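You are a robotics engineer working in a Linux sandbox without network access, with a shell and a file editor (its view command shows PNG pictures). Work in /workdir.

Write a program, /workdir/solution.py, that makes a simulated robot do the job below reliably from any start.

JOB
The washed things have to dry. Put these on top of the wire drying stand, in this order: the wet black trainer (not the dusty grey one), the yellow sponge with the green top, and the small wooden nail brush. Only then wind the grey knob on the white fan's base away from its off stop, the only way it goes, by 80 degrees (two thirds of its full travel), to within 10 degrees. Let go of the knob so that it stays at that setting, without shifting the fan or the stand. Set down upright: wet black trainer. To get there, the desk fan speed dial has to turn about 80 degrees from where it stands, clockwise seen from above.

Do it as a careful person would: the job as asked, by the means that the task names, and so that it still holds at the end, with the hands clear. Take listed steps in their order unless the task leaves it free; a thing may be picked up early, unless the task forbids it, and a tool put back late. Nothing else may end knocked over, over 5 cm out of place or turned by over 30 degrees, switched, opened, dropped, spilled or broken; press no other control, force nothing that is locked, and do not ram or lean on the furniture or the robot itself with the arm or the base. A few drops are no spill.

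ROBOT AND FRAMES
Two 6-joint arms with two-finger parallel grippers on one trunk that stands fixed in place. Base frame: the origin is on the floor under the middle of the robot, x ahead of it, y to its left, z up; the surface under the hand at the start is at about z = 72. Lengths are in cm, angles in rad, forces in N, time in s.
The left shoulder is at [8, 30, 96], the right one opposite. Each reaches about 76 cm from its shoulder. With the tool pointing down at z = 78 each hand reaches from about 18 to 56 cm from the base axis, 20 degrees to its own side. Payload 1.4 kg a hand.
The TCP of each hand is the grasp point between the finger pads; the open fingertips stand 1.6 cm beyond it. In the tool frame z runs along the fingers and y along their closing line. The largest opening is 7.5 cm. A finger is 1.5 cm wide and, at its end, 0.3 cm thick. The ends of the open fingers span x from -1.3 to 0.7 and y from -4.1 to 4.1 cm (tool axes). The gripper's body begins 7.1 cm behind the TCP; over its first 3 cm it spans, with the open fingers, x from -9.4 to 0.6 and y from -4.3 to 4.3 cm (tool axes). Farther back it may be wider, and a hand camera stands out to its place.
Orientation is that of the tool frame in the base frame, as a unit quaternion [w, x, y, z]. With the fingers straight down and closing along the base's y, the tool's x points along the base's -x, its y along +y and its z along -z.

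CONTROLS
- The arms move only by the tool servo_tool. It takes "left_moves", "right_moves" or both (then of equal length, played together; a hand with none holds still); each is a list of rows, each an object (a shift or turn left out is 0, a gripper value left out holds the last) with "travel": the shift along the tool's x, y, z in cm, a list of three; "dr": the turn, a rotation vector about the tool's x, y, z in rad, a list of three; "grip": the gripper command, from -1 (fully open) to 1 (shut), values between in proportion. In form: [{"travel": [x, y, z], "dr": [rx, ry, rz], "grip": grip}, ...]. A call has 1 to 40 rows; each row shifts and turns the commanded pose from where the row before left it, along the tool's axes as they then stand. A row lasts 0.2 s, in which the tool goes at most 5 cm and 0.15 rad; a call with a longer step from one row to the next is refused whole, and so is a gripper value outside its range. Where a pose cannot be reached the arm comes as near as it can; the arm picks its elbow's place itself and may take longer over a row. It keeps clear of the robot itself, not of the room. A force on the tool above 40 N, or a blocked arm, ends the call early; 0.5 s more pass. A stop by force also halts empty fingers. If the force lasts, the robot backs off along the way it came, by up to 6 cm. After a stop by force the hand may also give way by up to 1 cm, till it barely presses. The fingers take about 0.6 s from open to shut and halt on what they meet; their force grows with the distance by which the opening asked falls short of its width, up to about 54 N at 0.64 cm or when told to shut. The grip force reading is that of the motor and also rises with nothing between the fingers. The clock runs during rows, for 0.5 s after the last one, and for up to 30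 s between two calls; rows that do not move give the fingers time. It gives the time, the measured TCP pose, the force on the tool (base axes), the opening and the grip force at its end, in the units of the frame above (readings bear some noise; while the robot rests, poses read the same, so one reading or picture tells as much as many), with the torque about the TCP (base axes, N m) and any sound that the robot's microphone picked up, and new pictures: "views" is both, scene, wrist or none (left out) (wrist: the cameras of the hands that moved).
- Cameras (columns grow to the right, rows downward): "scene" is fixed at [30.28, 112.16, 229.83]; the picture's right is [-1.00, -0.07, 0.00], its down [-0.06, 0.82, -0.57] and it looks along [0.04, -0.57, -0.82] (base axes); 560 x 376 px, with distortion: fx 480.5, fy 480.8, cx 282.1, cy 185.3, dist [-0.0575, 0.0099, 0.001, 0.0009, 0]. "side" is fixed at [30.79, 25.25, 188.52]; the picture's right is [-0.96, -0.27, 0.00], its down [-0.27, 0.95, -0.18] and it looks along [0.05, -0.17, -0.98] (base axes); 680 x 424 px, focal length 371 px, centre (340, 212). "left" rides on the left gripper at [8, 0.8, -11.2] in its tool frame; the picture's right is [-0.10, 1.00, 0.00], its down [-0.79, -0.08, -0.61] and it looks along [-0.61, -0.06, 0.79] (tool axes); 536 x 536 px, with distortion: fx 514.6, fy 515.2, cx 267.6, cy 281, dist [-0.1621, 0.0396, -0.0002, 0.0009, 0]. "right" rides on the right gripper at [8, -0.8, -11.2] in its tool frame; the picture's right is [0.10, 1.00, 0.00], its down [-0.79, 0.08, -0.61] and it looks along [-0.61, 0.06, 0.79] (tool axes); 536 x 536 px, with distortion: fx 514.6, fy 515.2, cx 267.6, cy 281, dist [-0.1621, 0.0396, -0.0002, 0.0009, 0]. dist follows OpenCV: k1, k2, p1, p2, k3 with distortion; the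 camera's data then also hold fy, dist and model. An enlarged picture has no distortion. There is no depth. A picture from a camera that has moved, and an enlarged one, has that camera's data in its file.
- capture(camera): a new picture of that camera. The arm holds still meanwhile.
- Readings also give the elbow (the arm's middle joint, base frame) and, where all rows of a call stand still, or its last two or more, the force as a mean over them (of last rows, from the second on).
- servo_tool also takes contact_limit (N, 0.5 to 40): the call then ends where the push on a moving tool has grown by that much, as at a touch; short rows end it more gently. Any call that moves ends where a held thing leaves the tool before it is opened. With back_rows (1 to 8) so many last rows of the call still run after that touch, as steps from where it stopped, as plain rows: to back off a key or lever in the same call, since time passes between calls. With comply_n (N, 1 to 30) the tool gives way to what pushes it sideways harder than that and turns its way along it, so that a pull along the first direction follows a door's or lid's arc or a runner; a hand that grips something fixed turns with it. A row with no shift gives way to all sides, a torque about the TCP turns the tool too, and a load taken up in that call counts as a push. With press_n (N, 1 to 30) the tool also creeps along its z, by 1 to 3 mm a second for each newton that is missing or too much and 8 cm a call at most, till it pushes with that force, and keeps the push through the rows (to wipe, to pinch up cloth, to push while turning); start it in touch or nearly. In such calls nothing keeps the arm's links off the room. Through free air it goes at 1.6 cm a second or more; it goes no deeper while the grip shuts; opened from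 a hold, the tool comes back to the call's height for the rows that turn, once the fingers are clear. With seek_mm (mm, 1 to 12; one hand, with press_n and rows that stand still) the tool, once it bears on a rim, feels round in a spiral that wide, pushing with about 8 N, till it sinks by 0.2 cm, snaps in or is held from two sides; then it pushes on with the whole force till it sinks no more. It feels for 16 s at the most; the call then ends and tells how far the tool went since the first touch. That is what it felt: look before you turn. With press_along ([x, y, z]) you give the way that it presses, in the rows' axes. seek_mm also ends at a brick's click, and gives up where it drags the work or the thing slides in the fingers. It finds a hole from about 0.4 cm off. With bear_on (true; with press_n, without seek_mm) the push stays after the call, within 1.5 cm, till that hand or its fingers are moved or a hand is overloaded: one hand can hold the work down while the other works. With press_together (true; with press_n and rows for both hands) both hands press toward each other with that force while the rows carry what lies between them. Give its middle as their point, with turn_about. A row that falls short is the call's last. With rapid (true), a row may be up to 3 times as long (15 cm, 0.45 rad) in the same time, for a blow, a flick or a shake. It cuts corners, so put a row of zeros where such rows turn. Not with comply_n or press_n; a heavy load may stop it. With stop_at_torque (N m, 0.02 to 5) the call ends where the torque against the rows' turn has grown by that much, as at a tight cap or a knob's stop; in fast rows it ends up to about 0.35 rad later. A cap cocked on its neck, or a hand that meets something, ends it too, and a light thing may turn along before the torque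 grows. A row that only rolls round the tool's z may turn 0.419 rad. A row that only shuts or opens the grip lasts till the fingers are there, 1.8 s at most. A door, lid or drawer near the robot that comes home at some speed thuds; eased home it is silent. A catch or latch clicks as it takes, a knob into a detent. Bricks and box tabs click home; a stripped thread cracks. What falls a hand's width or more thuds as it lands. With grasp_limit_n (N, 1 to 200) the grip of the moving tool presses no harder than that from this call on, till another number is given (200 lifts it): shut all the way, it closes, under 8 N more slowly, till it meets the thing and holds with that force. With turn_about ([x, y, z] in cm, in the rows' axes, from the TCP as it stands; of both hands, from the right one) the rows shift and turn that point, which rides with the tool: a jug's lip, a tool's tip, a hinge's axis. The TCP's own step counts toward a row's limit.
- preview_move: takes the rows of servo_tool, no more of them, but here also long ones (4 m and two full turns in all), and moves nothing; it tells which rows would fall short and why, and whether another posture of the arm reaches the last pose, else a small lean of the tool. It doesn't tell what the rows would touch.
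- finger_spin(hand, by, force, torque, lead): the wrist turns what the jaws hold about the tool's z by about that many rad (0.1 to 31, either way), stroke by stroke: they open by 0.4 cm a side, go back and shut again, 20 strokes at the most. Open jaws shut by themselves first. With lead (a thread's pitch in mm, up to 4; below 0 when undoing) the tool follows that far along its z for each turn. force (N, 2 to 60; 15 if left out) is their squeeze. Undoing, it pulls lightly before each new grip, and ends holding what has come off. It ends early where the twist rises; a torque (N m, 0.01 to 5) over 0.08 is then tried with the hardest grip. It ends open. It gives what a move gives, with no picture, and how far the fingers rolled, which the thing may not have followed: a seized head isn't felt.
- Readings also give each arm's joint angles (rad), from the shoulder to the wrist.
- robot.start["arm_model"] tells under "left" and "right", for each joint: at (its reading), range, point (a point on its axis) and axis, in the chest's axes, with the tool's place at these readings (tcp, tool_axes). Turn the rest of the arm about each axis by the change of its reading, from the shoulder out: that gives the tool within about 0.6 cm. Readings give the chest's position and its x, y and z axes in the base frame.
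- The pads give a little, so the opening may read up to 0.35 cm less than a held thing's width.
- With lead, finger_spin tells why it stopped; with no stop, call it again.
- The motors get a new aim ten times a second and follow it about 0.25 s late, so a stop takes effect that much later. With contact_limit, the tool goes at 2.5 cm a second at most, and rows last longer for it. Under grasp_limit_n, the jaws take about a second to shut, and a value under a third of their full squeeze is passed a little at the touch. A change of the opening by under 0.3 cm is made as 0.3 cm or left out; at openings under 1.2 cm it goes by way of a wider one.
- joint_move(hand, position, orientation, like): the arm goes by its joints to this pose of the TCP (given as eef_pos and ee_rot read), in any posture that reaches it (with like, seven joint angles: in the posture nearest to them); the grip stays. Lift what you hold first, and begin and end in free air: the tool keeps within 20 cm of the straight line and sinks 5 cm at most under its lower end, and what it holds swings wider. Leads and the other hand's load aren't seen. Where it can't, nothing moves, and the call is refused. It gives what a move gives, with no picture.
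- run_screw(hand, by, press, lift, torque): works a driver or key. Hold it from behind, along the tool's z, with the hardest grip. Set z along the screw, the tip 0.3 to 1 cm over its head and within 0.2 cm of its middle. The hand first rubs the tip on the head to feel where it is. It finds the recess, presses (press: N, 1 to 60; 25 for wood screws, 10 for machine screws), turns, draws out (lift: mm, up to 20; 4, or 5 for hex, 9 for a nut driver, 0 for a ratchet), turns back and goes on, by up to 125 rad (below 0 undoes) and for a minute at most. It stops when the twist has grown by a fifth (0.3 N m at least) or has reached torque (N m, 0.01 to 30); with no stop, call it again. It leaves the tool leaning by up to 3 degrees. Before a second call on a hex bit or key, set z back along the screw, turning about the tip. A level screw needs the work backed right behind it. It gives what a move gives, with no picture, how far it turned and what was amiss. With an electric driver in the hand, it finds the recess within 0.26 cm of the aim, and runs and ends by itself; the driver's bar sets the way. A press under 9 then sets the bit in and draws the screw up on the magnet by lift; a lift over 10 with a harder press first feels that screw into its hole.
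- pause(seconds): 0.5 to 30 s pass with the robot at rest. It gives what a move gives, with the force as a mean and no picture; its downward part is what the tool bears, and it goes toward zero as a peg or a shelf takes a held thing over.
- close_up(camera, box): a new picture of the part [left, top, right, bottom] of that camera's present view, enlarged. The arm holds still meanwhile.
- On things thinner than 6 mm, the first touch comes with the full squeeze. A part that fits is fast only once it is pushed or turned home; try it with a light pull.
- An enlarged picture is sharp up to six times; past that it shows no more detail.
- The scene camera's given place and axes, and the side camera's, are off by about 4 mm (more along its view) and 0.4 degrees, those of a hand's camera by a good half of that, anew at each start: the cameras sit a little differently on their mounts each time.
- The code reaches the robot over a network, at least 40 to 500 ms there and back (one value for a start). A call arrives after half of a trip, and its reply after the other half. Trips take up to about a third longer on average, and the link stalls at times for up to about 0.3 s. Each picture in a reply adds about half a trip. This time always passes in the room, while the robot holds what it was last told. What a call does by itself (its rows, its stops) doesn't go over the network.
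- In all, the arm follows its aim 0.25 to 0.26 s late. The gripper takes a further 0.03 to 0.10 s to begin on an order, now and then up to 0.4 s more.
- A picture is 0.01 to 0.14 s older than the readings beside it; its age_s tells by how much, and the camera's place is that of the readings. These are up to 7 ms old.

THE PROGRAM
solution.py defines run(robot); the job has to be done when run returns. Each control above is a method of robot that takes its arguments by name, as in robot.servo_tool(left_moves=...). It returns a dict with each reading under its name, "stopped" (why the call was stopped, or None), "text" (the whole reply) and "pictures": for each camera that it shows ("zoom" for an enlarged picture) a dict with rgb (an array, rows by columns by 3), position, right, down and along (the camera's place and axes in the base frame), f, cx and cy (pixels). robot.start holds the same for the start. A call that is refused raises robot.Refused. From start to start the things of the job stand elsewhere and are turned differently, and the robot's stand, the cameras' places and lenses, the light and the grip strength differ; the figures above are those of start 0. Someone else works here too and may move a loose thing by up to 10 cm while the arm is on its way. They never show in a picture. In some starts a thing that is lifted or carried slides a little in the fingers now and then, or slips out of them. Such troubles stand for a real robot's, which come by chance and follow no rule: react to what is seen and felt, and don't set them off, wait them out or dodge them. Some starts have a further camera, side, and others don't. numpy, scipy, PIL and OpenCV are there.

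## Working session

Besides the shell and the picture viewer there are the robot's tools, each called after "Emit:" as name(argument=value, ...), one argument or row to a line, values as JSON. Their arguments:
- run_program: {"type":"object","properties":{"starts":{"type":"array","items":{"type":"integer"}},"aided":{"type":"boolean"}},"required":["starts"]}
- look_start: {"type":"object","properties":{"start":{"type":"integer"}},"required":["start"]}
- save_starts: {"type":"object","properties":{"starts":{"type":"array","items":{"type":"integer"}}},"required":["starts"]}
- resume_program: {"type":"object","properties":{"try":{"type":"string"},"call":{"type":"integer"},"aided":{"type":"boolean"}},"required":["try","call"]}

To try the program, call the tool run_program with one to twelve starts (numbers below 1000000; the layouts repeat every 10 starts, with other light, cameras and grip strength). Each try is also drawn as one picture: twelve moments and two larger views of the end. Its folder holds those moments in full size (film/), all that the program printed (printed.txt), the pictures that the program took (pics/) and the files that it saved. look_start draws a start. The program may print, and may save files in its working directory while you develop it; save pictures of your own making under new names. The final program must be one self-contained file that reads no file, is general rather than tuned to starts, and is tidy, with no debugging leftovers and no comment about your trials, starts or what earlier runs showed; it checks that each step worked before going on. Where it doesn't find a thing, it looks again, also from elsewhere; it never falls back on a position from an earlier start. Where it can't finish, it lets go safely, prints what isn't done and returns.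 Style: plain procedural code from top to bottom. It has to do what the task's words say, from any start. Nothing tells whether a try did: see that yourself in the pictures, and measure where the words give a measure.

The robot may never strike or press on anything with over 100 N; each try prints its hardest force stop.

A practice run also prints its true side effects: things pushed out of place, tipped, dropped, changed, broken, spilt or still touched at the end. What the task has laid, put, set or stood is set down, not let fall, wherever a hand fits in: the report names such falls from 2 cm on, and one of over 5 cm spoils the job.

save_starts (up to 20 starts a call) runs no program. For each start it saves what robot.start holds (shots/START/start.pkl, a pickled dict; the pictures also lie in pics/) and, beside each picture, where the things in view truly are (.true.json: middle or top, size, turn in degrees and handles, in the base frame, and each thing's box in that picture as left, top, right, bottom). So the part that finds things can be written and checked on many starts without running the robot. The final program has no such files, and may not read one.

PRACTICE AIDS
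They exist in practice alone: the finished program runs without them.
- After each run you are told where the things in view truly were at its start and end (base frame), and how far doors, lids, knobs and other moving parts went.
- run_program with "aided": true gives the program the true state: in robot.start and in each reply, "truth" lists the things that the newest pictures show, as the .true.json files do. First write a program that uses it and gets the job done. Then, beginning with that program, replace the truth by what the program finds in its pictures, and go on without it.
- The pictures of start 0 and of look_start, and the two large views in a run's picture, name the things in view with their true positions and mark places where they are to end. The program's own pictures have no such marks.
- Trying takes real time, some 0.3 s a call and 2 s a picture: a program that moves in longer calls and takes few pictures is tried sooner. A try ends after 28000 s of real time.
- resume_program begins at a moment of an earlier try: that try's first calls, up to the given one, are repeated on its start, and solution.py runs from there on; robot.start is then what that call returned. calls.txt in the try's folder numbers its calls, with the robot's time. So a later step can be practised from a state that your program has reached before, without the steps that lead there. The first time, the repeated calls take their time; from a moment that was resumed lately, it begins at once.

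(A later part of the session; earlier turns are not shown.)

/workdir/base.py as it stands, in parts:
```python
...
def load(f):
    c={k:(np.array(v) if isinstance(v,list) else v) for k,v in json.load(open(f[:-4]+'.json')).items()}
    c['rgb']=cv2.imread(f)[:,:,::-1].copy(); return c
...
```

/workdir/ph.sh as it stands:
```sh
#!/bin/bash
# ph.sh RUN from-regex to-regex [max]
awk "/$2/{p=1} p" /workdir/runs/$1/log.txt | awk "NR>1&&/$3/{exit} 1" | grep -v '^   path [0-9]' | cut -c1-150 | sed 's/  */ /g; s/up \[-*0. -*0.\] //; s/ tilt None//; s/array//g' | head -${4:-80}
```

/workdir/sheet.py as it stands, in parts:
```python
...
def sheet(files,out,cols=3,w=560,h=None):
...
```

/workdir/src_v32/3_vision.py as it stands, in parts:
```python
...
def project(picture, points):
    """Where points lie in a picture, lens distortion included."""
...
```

Emit:
run_program(
  starts=[130,131,132,133,134,135,136,137,138,139],
  aided=true,
)

```text
start 130: the program ran to its end; ended at 282 s after 119 calls; force stops 0; side effects: nail brush tipped; picture: runs/043_start130/film.png
truly, at the start (base frame, cm): wet trainer middle [39.6, 39.9, 77.5], turned -78.0 degrees; wire drying stand top [57.4, 5.8, 84.8], turned -154.0 degrees; sponge middle [38.1, -32.7, 73.6]; nail brush middle [31.5, 12.0, 73.7], turned 63.0 degrees; desk fan speed dial middle [61.3, -28.2, 76.7], turned to 0.0 degrees (shut 0.0, open 120.0); desk fan vanes middle [63.5, -30.0, 98.5], turned to -0.6 degrees (shut 0.0, open 180.0); desk fan middle [66.7, -32.6, 91.9], turned -129.0 degrees; wire drying stand middle [57.4, 5.8, 78.4], turned -154.0 degrees
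truly, at the end (base frame, cm): wet trainer middle [60.9, 7.7, 90.3], turned -37.0 degrees; wire drying stand top [58.1, 5.7, 84.8], turned -154.0 degrees; sponge middle [54.0, -3.9, 86.4]; nail brush middle [47.4, 6.3, 86.6], turned 148.0 degrees; desk fan speed dial middle [61.3, -28.2, 76.7], turned to 0.0 degrees (shut 0.0, open 120.0); desk fan vanes middle [63.5, -30.0, 98.5], turned to -0.6 degrees (shut 0.0, open 180.0)
truly, parts that move: desk fan speed dial turns from 0 (shut) to 120 (open) degrees: 0 at the start, 0 to 0 on the way, 0 at the end; desk fan vanes turns from 0 (shut) to 180 (open) degrees: -0.6 at the start, -0.6 to -0.6 on the way, -0.6 at the end
SLIP brush 0.72 37.2 8.6 93.5 -45.4 0.5 14.9 -> [36.7, 10.8, 73.8] 90 
Done: trainer, sponge and brush are on the stand, and the knob is set.

start 131: the program ran to its end; ended at 338 s after 136 calls; force stops 0; side effects: none; picture: runs/043_start131/film.png
truly, at the start (base frame, cm): wet trainer middle [33.0, 32.4, 77.5], turned -66.0 degrees; wire drying stand top [58.2, 3.7, 84.8], turned -93.0 degrees; sponge middle [34.2, -17.0, 73.6]; nail brush middle [38.3, 10.6, 73.7], turned 118.0 degrees; desk fan speed dial middle [61.3, -28.2, 76.7], turned to 0.0 degrees (shut 0.0, open 120.0); desk fan vanes middle [63.5, -30.0, 98.5], turned to -0.6 degrees (shut 0.0, open 180.0); desk fan middle [66.7, -32.6, 91.9], turned -129.0 degrees; wire drying stand middle [58.2, 3.7, 78.4], turned -93.0 degrees
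truly, at the end (base frame, cm): wet trainer middle [59.3, 10.2, 90.3], turned -51.0 degrees; wire drying stand top [58.2, 3.7, 84.8], turned -93.0 degrees; sponge middle [56.6, -4.8, 86.4]; nail brush middle [51.8, 4.2, 86.5], turned 156.0 degrees; desk fan speed dial middle [61.3, -28.2, 76.7], turned to 0.0 degrees (shut 0.0, open 120.0); desk fan vanes middle [63.5, -30.0, 98.5], turned to -0.6 degrees (shut 0.0, open 180.0)
truly, parts that move: desk fan speed dial turns from 0 (shut) to 120 (open) degrees: 0 at the start, 0 to 0 on the way, 0 at the end; desk fan vanes turns from 0 (shut) to 180 (open) degrees: -0.6 at the start, -0.6 to -0.6 on the way, -0.6 at the end
SLIP sponge 0.56 39.8 -11.0 92.3 8.5 0.4 27.8 -> [38.4, -11.2, 73.6]  75.2
Done: trainer, sponge and brush are on the stand, and the knob is set.

start 132: the program ran to its end; ended at 317 s after 143 calls; force stops 0; side effects: none; picture: runs/043_start132/film.png
truly, at the start (base frame, cm): wet trainer middle [42.0, 41.7, 77.5], turned -95.0 degrees; wire drying stand top [60.4, 4.9, 84.8], turned -96.0 degrees; sponge middle [46.3, -22.0, 73.6]; nail brush middle [35.2, 1.8, 73.7], turned 12.0 degrees; desk fan speed dial middle [66.3, -28.2, 76.7], turned to 0.0 degrees (shut 0.0, open 120.0); desk fan vanes middle [68.5, -30.0, 98.5], turned to -0.6 degrees (shut 0.0, open 180.0); desk fan middle [71.7, -32.6, 91.9], turned -129.0 degrees; wire drying stand middle [60.4, 4.9, 78.4], turned -96.0 degrees
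truly, at the end (base frame, cm): wet trainer middle [61.1, 14.8, 90.3], turned -20.0 degrees; wire drying stand top [60.4, 4.9, 84.8], turned -96.0 degrees; sponge middle [57.3, -3.1, 86.4]; nail brush middle [57.1, 4.0, 86.5], turned -28.0 degrees; desk fan speed dial middle [66.3, -28.2, 76.7], turned to 0.0 degrees (shut 0.0, open 120.0)
truly, parts that move: desk fan speed dial turns from 0 (shut) to 120 (open) degrees: 0 at the start, 0 to 0 on the way, 0 at the end; desk fan vanes turns from 0 (shut) to 180 (open) degrees: -0.6 at the start, -0.6 to -0.6 on the way, -0.6 at the end
SLIP trainer 0.27 46.6 42.9 89.5 -58.1 8.0 28.5 -> [47.1, 36.9, 77.5] 0 
Done: trainer, sponge and brush are on the stand, and the knob is set.

start 133: the program ran to its end; ended at 376 s after 137 calls; force stops 0; side effects: none; picture: runs/043_start133/film.png
truly, at the start (base frame, cm): wet trainer middle [49.3, 30.1, 77.5], turned 180.0 degrees; wire drying stand top [58.8, 0.8, 84.8], turned -180.0 degrees; sponge middle [33.5, -22.6, 73.6]; nail brush middle [28.6, 0.5, 73.7], turned 42.0 degrees; desk fan speed dial middle [61.3, -28.2, 76.7], turned to 0.0 degrees (shut 0.0, open 120.0); desk fan vanes middle [63.5, -30.0, 98.5], turned to -0.6 degrees (shut 0.0, open 180.0); desk fan middle [66.7, -32.6, 91.9], turned -129.0 degrees; wire drying stand middle [58.8, 0.8, 78.4], turned -180.0 degrees
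truly, at the end (base frame, cm): wet trainer middle [52.9, 8.2, 90.3], turned 147.0 degrees; wire drying stand top [58.8, 0.8, 84.8], turned -180.0 degrees; sponge middle [50.5, -2.8, 86.4]; nail brush middle [63.3, -6.2, 86.5], turned 38.0 degrees; desk fan speed dial middle [61.3, -28.2, 76.7], turned to 0.0 degrees (shut 0.0, open 120.0); desk fan vanes middle [63.5, -30.0, 98.5], turned to -0.6 degrees (shut 0.0, open 180.0)
truly, parts that move: desk fan speed dial turns from 0 (shut) to 120 (open) degrees: 0 at the start, 0 to 0 on the way, 0 at the end; desk fan vanes turns from 0 (shut) to 180 (open) degrees: -0.6 at the start, -0.6 to -0.6 on the way, -0.6 at the end
SLIP brush 0.32 36.7 -2.8 90.9 43.7 -0.3 28.8 -> [36.2, -3.2, 73.7] 0 
Done: trainer, sponge and brush are on the stand, and the knob is set.

start 134: the program ran to its end; ended at 287 s after 127 calls; force stops 0; side effects: nail brush was let fall 3 cm into its place; picture: runs/043_start134/film.png
truly, at the start (base frame, cm): wet trainer middle [32.7, 36.1, 77.5], turned 26.0 degrees; wire drying stand top [53.4, -0.4, 84.8], turned 166.0 degrees; sponge middle [29.0, -14.1, 73.6]; nail brush middle [27.9, 9.2, 73.7], turned -127.0 degrees; desk fan speed dial middle [56.3, -33.2, 76.7], turned to 0.0 degrees (shut 0.0, open 120.0); desk fan vanes middle [58.5, -35.0, 98.5], turned to -0.6 degrees (shut 0.0, open 180.0); desk fan middle [61.7, -37.6, 91.9], turned -129.0 degrees; wire drying stand middle [53.4, -0.4, 78.4], turned 166.0 degrees; desk fan cord middle [76.3, -47.8, 73.2]
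truly, at the end (base frame, cm): wet trainer middle [62.8, 0.9, 90.3], turned -31.0 degrees; wire drying stand top [53.4, -0.4, 84.8], turned 166.0 degrees; sponge middle [55.2, -8.7, 86.4]; nail brush middle [45.0, -2.7, 86.5], turned 30.0 degrees; desk fan speed dial middle [56.3, -33.2, 76.7], turned to 0.0 degrees (shut 0.0, open 120.0); desk fan vanes middle [58.5, -35.0, 98.5], turned to -0.6 degrees (shut 0.0, open 180.0); desk fan middle [61.7, -37.6, 91.9], turned -129.0 degrees
truly, parts that move: desk fan speed dial turns from 0 (shut) to 120 (open) degrees: 0 at the start, 0 to 0 on the way, 0 at the end; desk fan vanes turns from 0 (shut) to 180 (open) degrees: -0.6 at the start, -0.6 to -0.6 on the way, -0.6 at the end
SLIP brush 0.43 31.0 5.4 87.2 -113.2 -0.4 21.4 -> [28.9, 5.7, 76.5] 71 
Done: trainer, sponge and brush are on the stand, and the knob is set.

start 135: the program ran to its end; ended at 485 s after 144 calls; force stops 1, the hardest at 40 N; side effects: wet shoe tipped; wet shoe was dropped, not set down; picture: runs/043_start135/film.png
truly, at the start (base frame, cm): wet trainer middle [51.5, 33.1, 77.5], turned -178.0 degrees; wire drying stand top [53.1, 4.3, 84.8], turned -80.0 degrees; sponge middle [38.5, -26.2, 73.6]; nail brush middle [29.2, 6.0, 73.7], turned 65.0 degrees; desk fan speed dial middle [61.3, -28.2, 76.7], turned to 0.0 degrees (shut 0.0, open 120.0); desk fan vanes middle [63.5, -30.0, 98.5], turned to -0.6 degrees (shut 0.0, open 180.0); desk fan middle [66.7, -32.6, 91.9], turned -129.0 degrees; wire drying stand middle [53.1, 4.3, 78.4], turned -80.0 degrees
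truly, at the end (base frame, cm): wet trainer middle [68.0, 26.5, 75.6], turned -177.0 degrees; wire drying stand top [53.4, 3.6, 84.8], turned -82.0 degrees; sponge middle [38.5, -26.2, 73.6]; nail brush middle [29.2, 6.0, 73.7], turned 65.0 degrees; desk fan speed dial middle [61.3, -28.2, 76.7], turned to 0.0 degrees (shut 0.0, open 120.0); desk fan vanes middle [63.5, -30.0, 98.5], turned to -0.6 degrees (shut 0.0, open 180.0)
truly, parts that move: desk fan speed dial turns from 0 (shut) to 120 (open) degrees: 0 at the start, 0 to 0 on the way, 0 at the end; desk fan vanes turns from 0 (shut) to 180 (open) degrees: -0.6 at the start, -0.6 to -0.6 on the way, -0.6 at the end
SLIP trainer 0.76 57.1 20.8 98.4 3.2 -7.5 34.8 -> [52.8, 30.8, 75.6] 99 
Not done: trainer on the stand, sponge on the stand, brush on the stand, knob set (the trainer could not be taken, or did not stay on the stand).

start 136: the program ran to its end; ended at 312 s after 127 calls; force stops 0; side effects: none; picture: runs/043_start136/film.png
truly, at the start (base frame, cm): wet trainer middle [53.0, 39.5, 77.5], turned 133.0 degrees; wire drying stand top [49.1, 2.7, 84.8], turned 91.0 degrees; sponge middle [29.5, -24.0, 73.6]; nail brush middle [29.2, 13.4, 73.7], turned -105.0 degrees; desk fan speed dial middle [61.3, -28.2, 76.7], turned to 0.0 degrees (shut 0.0, open 120.0); desk fan vanes middle [63.5, -30.0, 98.5], turned to -0.6 degrees (shut 0.0, open 180.0); desk fan middle [66.7, -32.6, 91.9], turned -129.0 degrees; wire drying stand middle [49.1, 2.7, 78.4], turned 91.0 degrees
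truly, at the end (base frame, cm): wet trainer middle [49.4, 10.5, 90.3], turned -155.0 degrees; wire drying stand top [49.1, 2.7, 84.8], turned 91.0 degrees; sponge middle [54.6, -3.8, 86.4]; nail brush middle [40.9, -6.0, 86.5], turned -99.0 degrees; desk fan speed dial middle [61.3, -28.2, 76.7], turned to 0.0 degrees (shut 0.0, open 120.0); desk fan vanes middle [63.5, -30.0, 98.5], turned to -0.6 degrees (shut 0.0, open 180.0)
truly, parts that move: desk fan speed dial turns from 0 (shut) to 120 (open) degrees: 0 at the start, 0 to 0 on the way, 0 at the end; desk fan vanes turns from 0 (shut) to 180 (open) degrees: -0.6 at the start, -0.6 to -0.6 on the way, -0.6 at the end
SLIP trainer 0.20 56.8 31.6 87.2 -39.0 -6.5 35.0 -> [52.8, 37.5, 77.5] 0 
Done: trainer, sponge and brush are on the stand, and the knob is set.

start 137: the program ran to its end; ended at 269 s after 124 calls; force stops 0; side effects: nail brush tipped; picture: runs/043_start137/film.png
truly, at the start (base frame, cm): wet trainer middle [43.2, 36.4, 77.5], turned 170.0 degrees; wire drying stand top [58.0, 5.5, 84.8], turned 83.0 degrees; sponge middle [44.2, -23.5, 73.6]; nail brush middle [36.4, 16.0, 73.7], turned 152.0 degrees; desk fan speed dial middle [66.3, -28.2, 76.7], turned to 0.0 degrees (shut 0.0, open 120.0); desk fan vanes middle [68.5, -30.0, 98.5], turned to -0.6 degrees (shut 0.0, open 180.0); wire drying stand middle [58.0, 5.5, 78.4], turned 83.0 degrees; desk fan middle [71.7, -32.6, 91.9], turned -129.0 degrees
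truly, at the end (base frame, cm): wet trainer middle [56.1, 15.6, 90.3], turned 160.0 degrees; wire drying stand top [58.0, 5.5, 84.8], turned 83.0 degrees; sponge middle [61.6, -1.4, 86.4]; nail brush middle [51.7, 3.6, 86.6], turned 24.0 degrees; desk fan speed dial middle [66.3, -28.2, 76.7], turned to 0.0 degrees (shut 0.0, open 120.0)
truly, parts that move: desk fan speed dial turns from 0 (shut) to 120 (open) degrees: 0 at the start, 0 to 0 on the way, 0 at the end; desk fan vanes turns from 0 (shut) to 180 (open) degrees: -0.6 at the start, -0.6 to -0.6 on the way, -0.6 at the end
SLIP brush 0.69 41.5 8.3 92.5 13.2 -1.3 34.2 -> [40.0, 5.3, 73.8] 90 
Done: trainer, sponge and brush are on the stand, and the knob is set.

start 138: the program ran to its end; ended at 284 s after 126 calls; force stops 0; side effects: none; picture: runs/043_start138/film.png
truly, at the start (base frame, cm): wet trainer middle [36.9, 36.9, 77.5], turned 47.0 degrees; wire drying stand top [49.9, 3.6, 84.8], turned 176.0 degrees; sponge middle [30.0, -29.0, 73.6]; nail brush middle [24.9, 5.3, 73.7], turned 91.0 degrees; desk fan speed dial middle [56.3, -28.2, 76.7], turned to 0.0 degrees (shut 0.0, open 120.0); wire drying stand middle [49.9, 3.6, 78.4], turned 176.0 degrees; desk fan vanes middle [58.5, -30.0, 98.5], turned to -0.6 degrees (shut 0.0, open 180.0); desk fan middle [61.7, -32.6, 91.9], turned -129.0 degrees
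truly, at the end (base frame, cm): wet trainer middle [50.8, 10.5, 90.3], turned -17.0 degrees; wire drying stand top [49.9, 3.6, 84.8], turned 177.0 degrees; sponge middle [44.4, 0.7, 86.4]; nail brush middle [55.9, -3.0, 86.5], turned 40.0 degrees; desk fan speed dial middle [56.3, -28.2, 76.7], turned to 0.0 degrees (shut 0.0, open 120.0); desk fan vanes middle [58.5, -30.0, 98.5], turned to -0.6 degrees (shut 0.0, open 180.0); desk fan middle [61.7, -32.6, 91.9], turned -129.0 degrees
truly, parts that move: desk fan speed dial turns from 0 (shut) to 120 (open) degrees: 0 at the start, 0 to 0 on the way, 0 at the end; desk fan vanes turns from 0 (shut) to 180 (open) degrees: -0.6 at the start, -0.6 to -0.6 on the way, -0.6 at the end
SLIP trainer 0.54 38.8 27.7 96.2 15.5 9.1 27.5 -> [43.3, 26.5, 77.5] 0 
Done: trainer, sponge and brush are on the stand, and the knob is set.

start 139: the program ran to its end; ended at 372 s after 140 calls; force stops 0; side effects: sponge tipped; picture: runs/043_start139/film.png
truly, at the start (base frame, cm): wet trainer middle [46.7, 40.6, 77.5], turned -136.0 degrees; wire drying stand top [51.6, 4.8, 84.8], turned 89.0 degrees; sponge middle [28.9, -14.9, 73.6]; nail brush middle [29.2, 14.9, 73.7], turned 52.0 degrees; desk fan speed dial middle [61.3, -28.2, 76.7], turned to 0.0 degrees (shut 0.0, open 120.0); desk fan vanes middle [63.5, -30.0, 98.5], turned to -0.6 degrees (shut 0.0, open 180.0); desk fan middle [66.7, -32.6, 91.9], turned -129.0 degrees; wire drying stand middle [51.6, 4.8, 78.4], turned 89.0 degrees
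truly, at the end (base frame, cm): wet trainer middle [52.6, 12.8, 90.3], turned -161.0 degrees; wire drying stand top [51.6, 4.8, 84.8], turned 89.0 degrees; sponge middle [44.2, -0.1, 86.4]; nail brush middle [53.8, -5.0, 86.5], turned 28.0 degrees; desk fan speed dial middle [61.3, -28.2, 76.7], turned to 0.0 degrees (shut 0.0, open 120.0); desk fan vanes middle [63.5, -30.0, 98.5], turned to -0.6 degrees (shut 0.0, open 180.0)
truly, parts that move: desk fan speed dial turns from 0 (shut) to 120 (open) degrees: 0 at the start, 0 to 0 on the way, 0 at the end; desk fan vanes turns from 0 (shut) to 180 (open) degrees: -0.6 at the start, -0.6 to -0.6 on the way, -0.6 at the end
SLIP sponge 0.52 37.9 -10.8 92.2 77.9 1.0 35.5 -> [31.5, -13.1, 73.6]  75.2
Done: trainer, sponge and brush are on the stand, and the knob is set.
```

```bash
cd /workdir && cat dv.py ov.py | head -70; for r in 130 137 139 135 134; do echo "--- $r"; ./ph.sh 043_start$r '^SLIP' 'zzzz' 200 | grep -E "search|fit |plan|STOP|grip 1.00" | head -14; done
```

```text
# offline vision harness
import sys,time,json,pickle,glob
exec(''.join(open('src/'+f).read() for f in('1_head.py','2_shapes.py','3_vision.py','4_plan.py')))
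from sheet import sheet
def station(world,hand):
    w,x,y,z=world.readings[hand+'_ee_rot']
    return station_of(place_at(world.readings[hand+'_eef_pos'],Rotation.from_quat([x,y,z,w]).as_matrix()))
KEY={'trainer':'wet trainer','brush':'nail brush','stand':'wire drying stand','sponge':'sponge','fan':'desk fan speed dial'}
def truth_file(i):
    T={}
    for c in ('scene','side'):
        for t in json.load(open(f'shots/{i}/pics/000_{c}.true.json'))['things']:
            if 'centre' in t: T[t['name']]=t
    return T
def true_place(T,n):
    if n=='foot': n='fan'
    if n=='knob': F=true_place(T,'fan'); return F@place_at(KNOB,turn(-UP*T[KEY['fan']]['now']*DEG))
    t=T[KEY[n]]
    if n=='sponge': c=np.array(t['corners'])[:,:2]; D=(c[:,None]-c).reshape(-1,2); d=np.linalg.norm(D,axis=1); yaw=bearing(D[abs(d-9).argmin()]) if abs(d-9).min()<abs(d-6).min()+.1 else bearing(D[abs(d-6).argmin()])+np.pi/2; z=t['top_z']-3.2
    elif n=='fan': yaw=(T['desk fan']['yaw']+90)*DEG; z=72
    else: yaw=t['yaw']*DEG; z=t['foot_top_z'][0]
    return place_at(np.array([*t['centre'][:2],z])+6*unit(yaw)*(n=='fan'),turn(UP*yaw))
def err(n,P,Q):
    if P is None: return np.array([99,99,99,99.])
    return np.r_[(P-Q)[:3,3],wrap(bearing(P[:3,0])-bearing(Q[:3,0]),2*np.pi if n in('trainer','fan','foot','knob') else np.pi)/DEG]
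def show(view,name,place,txt='',grades=None):
    im=np.clip(view.rgb[:,:,::-1]*1.2,0,255).astype(np.uint8); im[~view.valid]//=2
    g=grades or [c for c in dict(MODELS[name])]; G=np.zeros_like(im)
    for k,c in enumerate(g[-3:]): G[...,k]=(view.grades[1+COLOURS.index(c)].clip(-1,1)*view.valid+1)*127
    if place is not None:
        L=paint(view,name,place); e=cv2.morphologyEx(L,cv2.MORPH_GRADIENT,np.ones((2,2),np.uint8))>0; im[e]=(0,255,0)
    im=np.hstack([im,G]); cv2.putText(im,txt,(2,12),0,.42,(0,255,255)); return im
def records(run):
    R=pickle.load(open((glob.glob(f'runs/{run}/rec.pkl') or glob.glob(f'runs/{run}*/rec.pkl'))[0],'rb'))
    for e in R:
        e['pic']['rgb']=cv2.imdecode(e['pic']['jpg'],1); e['w']=SimpleNamespace(readings=e['r'],places=dict(e['places']),held=e['held'] and SimpleNamespace(**e['held']))
    return R
# ov.py run:idx:name ... -> wrist pictures with the true model outline
exec(open('dv.py').read())
ims=[]; C={}
for a in sys.argv[1:]:
    run,i,n=(a.split(':')+[''])[:3]; R=C.setdefault(run,None) or records(run); C[run]=R; e=R[int(i)]; p=e['pic']; im=np.clip(p['rgb'][:,:,::-1]*1.3,0,255).astype(np.uint8)
    if n and n in e['places']:
        for _,part in MODELS[n]: cv2.polylines(im,[cv2.convexHull(project(p,apply(e['places'][n],part)).astype(np.int32))],True,(0,255,0),1)
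    im=cv2.resize(im,(400,400*im.shape[0]//im.shape[1])); cv2.putText(im,a,(3,14),0,.5,(0,255,255)); ims.append(im)
sheet(ims,'v/a.png',min(4,len(ims)),400,400)
--- 130
 204.8 l n1 grip 1.00 37.2 8.6 93.5 -45.4 0.5 14.9 w 0.0 F [-2 1 0] 
 search brush #22 q 0.77 (([39.8, 10.5, 73.8]), ([-1. , -0.1, 0. ])) err [ 3.1 -0.3 1.8 0.2] tilt 90
== plan brush ('left', '37.4 13.3 75.2 -84.8 28.0 49.0', '-5.7', '->', '46.0 7.8 87.1 -35.8 14.0 49.0', '5.3')
 fit brush #23 q 0.67 up [-57. -5.] moved 1.0 err [ 3.6 -1. 1.3 -0.1] tilt 90
 fit brush #24 q 0.76 up [-57. -2.] moved 0.4 err [ 3.4 -1.1 1.3 -2.5] tilt 90
 244.3 l n1 grip 1.00 36.9 12.5 74.6 -88.2 25.5 48.6 w 3.42 F [-2 1 2] 
 fit stand #26 q 0.81 moved 0.8 err [-0. -0.6 0. 0.3] tilt 0
 fit brush #27 q 0.22 up [-32. -47.] moved 1.8 err [ 1.1 2.7 2.2 -2.6] tilt 77
 fit brush #29 q 0.61 up [-35. -46.] moved 1.5 err [ 1.4 2.3 2.2 -5.2] tilt 77
 fit trainer #31 q 0.65 up [ 0. -0.] moved 0.5 err [-0.6 0.3 0. -2.1] tilt 0
 fit sponge #33 q 0.68 up [ 0. -0.] moved 0.7 err [-0.1 -0.3 -0. -0.2]
 fit brush #35 q 0.61 up [-34. -46.] moved 0.2 err [ 1.5 2.4 2.2 -4.5] tilt 77
--- 137
 193.7 l n1 grip 1.00 41.5 8.3 92.5 13.2 -1.3 34.2 w 0.0 F [ 0 0 -1] 
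 search brush #22 q 0.81 (([40.5, 3.9, 73.8]), ([-0.4, 0.9, 0. ])) err [ 0.5 -1.4 1.8 0.1] tilt 90
== plan brush ('left', '37.1 4.3 74.3 22.1 0.0 42.0', '1.4', '->', '50.0 2.2 87.1 25.0 0.0 42.0', '12.4')
 fit brush #23 q 0.88 up [-23. 53.] moved 1.3 err [ 1.3 -2.2 1.4 1.5] tilt 90
 fit brush #24 q 0.85 up [-22. 53.] moved 0.4 err [ 1.2 -1.9 1.4 1. ] tilt 90
 233.0 l n1 grip 1.00 37.8 4.0 74.2 22.8 0.0 42.0 w 3.39 F [-1 -1 2] 
 fit stand #26 q 0.76 moved 0.2 err [0.1 0.3 0. 0.6] tilt 0
 fit brush #27 q 0.36 up [-24. 52.] moved 0.4 err [ 1.4 -2. 1.8 1.1] tilt 90
 fit brush #29 q 0.73 up [-24. 52.] moved 1.1 err [ 0.6 -1.2 1.8 1. ] tilt 90
 fit trainer #31 q 0.68 up [ 0. -0.] moved 0.1 err [-0.2 0.1 0. 0.8] tilt 0
 fit sponge #33 q 0.77 moved 0.1 err [ 0.1 0.5 -0. 1.1]
 fit brush #35 q 0.72 up [-24. 52.] moved 0.1 err [ 0.6 -1.3 1.8 0.4] tilt 90
--- 139
 207.7 r n1 grip 1.00 37.9 -10.8 92.2 77.9 1.0 35.5 w 0.0 F [0 0 0] 
 search sponge #21 q 0.68 (([ 31.4, -13.4, 75.2]), ([ 0., 0., -1.])) err [-0.1 -0.3 3.2 0.2]
== plan sponge ('right', '31.4 -13.4 74.3 155.9 0.0 0.0', '-1.4', '->', '44.2 -1.2 87.1 87.1 0.0 14.0', '8.7')
 fit sponge #22 q 0.82 moved 1.0 err [ 0.4 -0.3 4. 1.4]
 fit sponge #23 q 0.80 moved 0.1 err [ 0.4 -0.3 4. 1.5]
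 fit sponge #24 q 0.80 moved 0.4 err [ 0.2 -0.2 3.7 1.3]
 fit open fingers #24 q 0.18 moved 0.3 
 fit sponge #25 q 0.82 moved 0.5 err [ 0.2 -0.1 3.7 0.9]
 fit open fingers #25 q 0.18 moved 0.3 
 fit sponge #26 q 0.90 moved 0.7 err [ 0.2 -0.1 3.4 1.5]
 257.1 r n1 grip 1.00 32.1 -13.3 75.0 157.4 0.1 -0.1 w 5.58 F [-1 0 1] 
 fit stand #28 q 0.83 moved 0.3 err [ 0. -0.2 0. 0.4] tilt 0
 288.3 r n1 grip 1.00 44.1 -1.2 91.8 86.7 0.6 14.1 w 0.0 F [-4 -3 -2] 
 fit sponge #29 q 0.76 moved 1.2 err [ 0.2 -0. 3.2 0.1]
--- 135
 90.6 l n1 grip 1.00 57.1 20.8 98.4 3.2 -7.5 34.8 w 0.0 F [-3 1 -2] 
 search trainer #7 q 0.83 (([52.1, 25.5, 76.9]), ([ 0.1, 1. , -0.2])) err [-0.7 -5.3 7.7 4.8] tilt 99
 fit trainer #9 q 0.84 up [ 6. 56.] moved 0.2 err [-0.8 -5.2 7.7 4.8] tilt 99
== plan trainer ('left', '57.3 30.3 73.4 -6.2 -8.0 22.0', '4.2', '->', '55.8 13.9 85.9 21.2 -8.0 22.0', '9.7')
 fit collar #10 q 0.53 up [ 6. 56.] moved 2.7 err [-2.5 -5.9 5.7 4.8] tilt 99
 fit collar #11 q 0.23 up [ 6. 56.] moved 1.3 err [-3.2 -6.8 5.1 4.8] tilt 96
 search trainer #13 q 0.84 (([52.5, 25.4, 76.9]), ([ 0.1, 1. , -0.2])) err [-0.3 -5.4 7.7 5.1] tilt 99
 fit trainer #15 q 0.84 up [ 6. 56.] moved 0.4 err [-0.7 -5.2 7.7 4.9] tilt 99
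== plan trainer ('left', '57.8 30.3 73.4 -6.1 -8.0 28.0', '4.4', '->', '57.1 15.6 85.9 -8.8 -8.0 28.0', '8.6')
 fit collar #16 q 0.59 up [ 6. 56.] moved 2.3 err [-2.1 -5.9 6. 4.9] tilt 99
 fit collar #17 q 0.29 up [ 6. 56.] moved 1.3 err [-3.1 -6.7 5.7 4.9] tilt 97
 search trainer #18 q 0.78 (([56.4, 22.8, 76.9]), ([-0.3, 0.9, -0.2])) err [-0.6 -5.2 7.7 3.8] tilt 99
== plan trainer ('left', '59.1 29.3 73.4 19.8 -8.0 22.0', '4.2', '->', '55.8 13.9 85.9 21.2 -8.0 22.0', '9.7')
 fit collar #19 q 0.40 up [-19. 53.] moved 3.4 err [-1.7 -7.9 5.8 3.8] tilt 99
--- 134
 203.3 l n1 grip 1.00 31.0 5.4 87.2 -113.2 -0.4 21.4 w 0.07 F [0 0 0] 
 search brush #22 q 0.32 (([51.9, -8.9, 88.1]), ([ 0., -0., -1.])) err [ 23. -14.6 16.7 26.1] tilt 71
 search brush #23 q 0.75 (([29.8, 4.3, 72. ]), ([0., 0., 1.])) err [ 0.9 -1.4 0.6 58. ] tilt 71
== plan brush ('left', '29.3 5.7 74.3 -71.0 0.0 35.0', '3.3', '->', '43.1 -3.9 87.1 27.3 0.0 35.0', '14.3')
 fit brush #24 q 0.52 moved 2.1 err [ 1. -2.5 0. 42.3] tilt 71
 fit brush #25 q 0.65 moved 0.2 err [ 0.8 -2.4 0. 36.5] tilt 71
 251.6 l n1 grip 1.00 29.9 4.5 74.6 -82.4 0.1 35.7 w 3.31 F [-1 1 2] 
 fit stand #27 q 0.76 moved 0.2 err [-0.2 0.1 0. -0.4] tilt 0
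 fit brush #28 q 0.69 moved 0.9 err [-0.8 0. 0. 1.6] tilt 0
 fit brush #30 q 0.83 moved 0.8 err [-0.1 0.2 0. 2.5] tilt 0
 fit trainer #32 q 0.66 moved 2.3 err [-0.4 -0.3 0. 1.6] tilt 0
 fit sponge #34 q 0.73 moved 0.2 err [-0.2 0.2 0. 0.1]
 fit brush #36 q 0.80 moved 0.2 err [-0. 0.3 0. 0.8] tilt 0
```

```bash
cd /workdir && python3 ov.py 043_start130:23 043_start137:24 041_start122:24 041_start122:21 043_start135:10 043_start135:8:trainer 043_start135:9:trainer 043_start134:24
```

```text
(no output)
```

View /workdir/v/a.png

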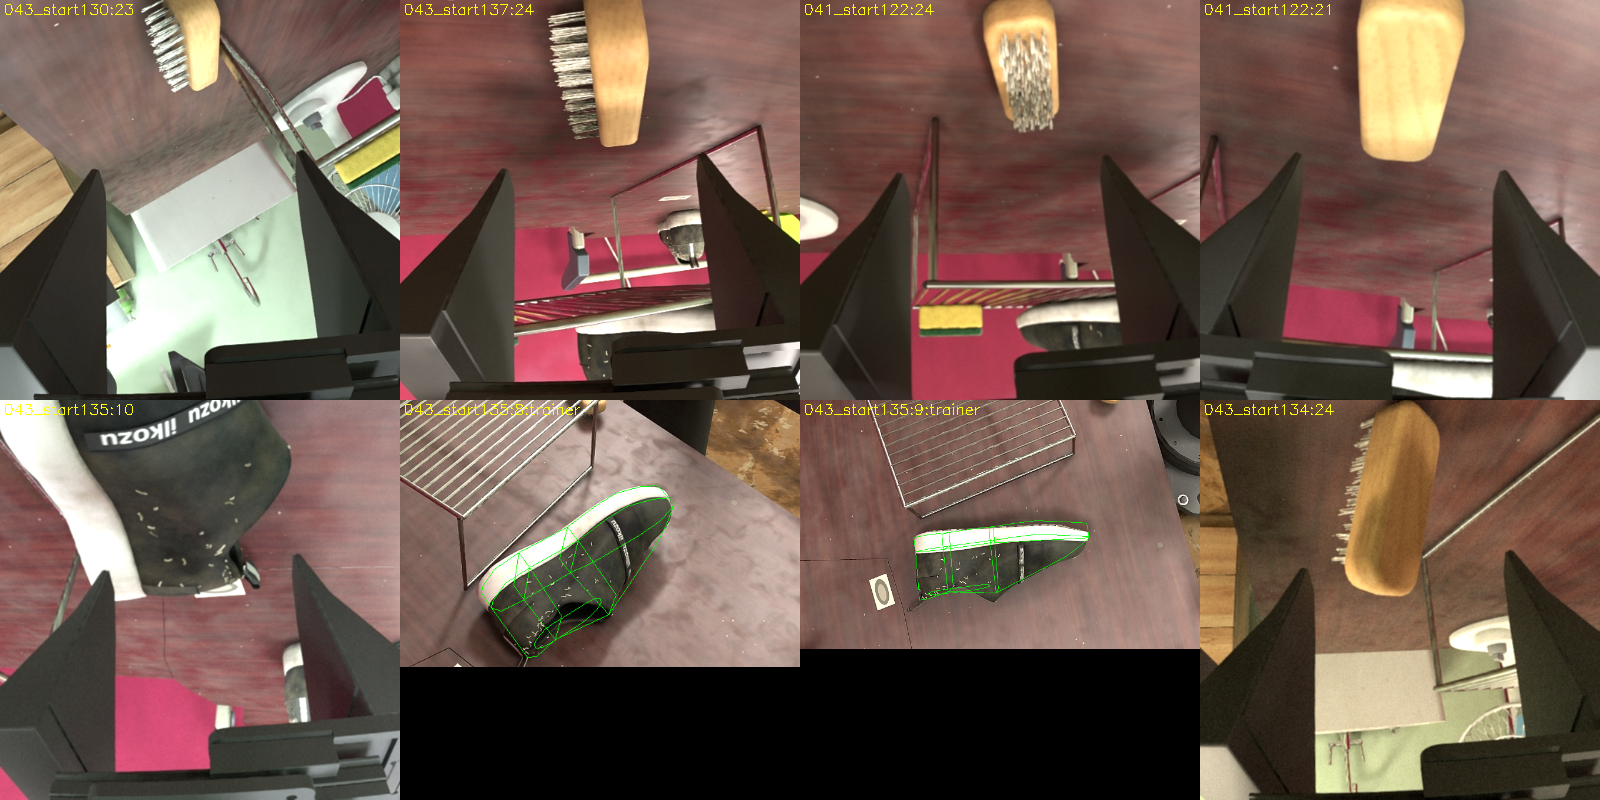

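```bash
cd /workdir && python3 - <<'EOF'
exec(open('dv.py').read())
ims=[]
for i in (0,2,4,6,7,9):
    s=pickle.load(open(f'shots/{i}/start.pkl','rb')); p=s['pictures']['side']; im=p['rgb'][:,:,::-1].copy()
    for x in (20,50,76): cv2.polylines(im,[project(p,np.array([[x,-48,72],[x,62,72.]])).astype(np.int32)],False,(0,255,0),1)
    for y in (-48,0,45,62): cv2.polylines(im,[project(p,np.array([[20,y,72],[76,y,72.]])).astype(np.int32)],False,(0,255,0),1)
    ims.append(im[:400,60:620])
sheet(ims,'v/a.png',3,560,400)
EOF
```

```text
(no output)
```

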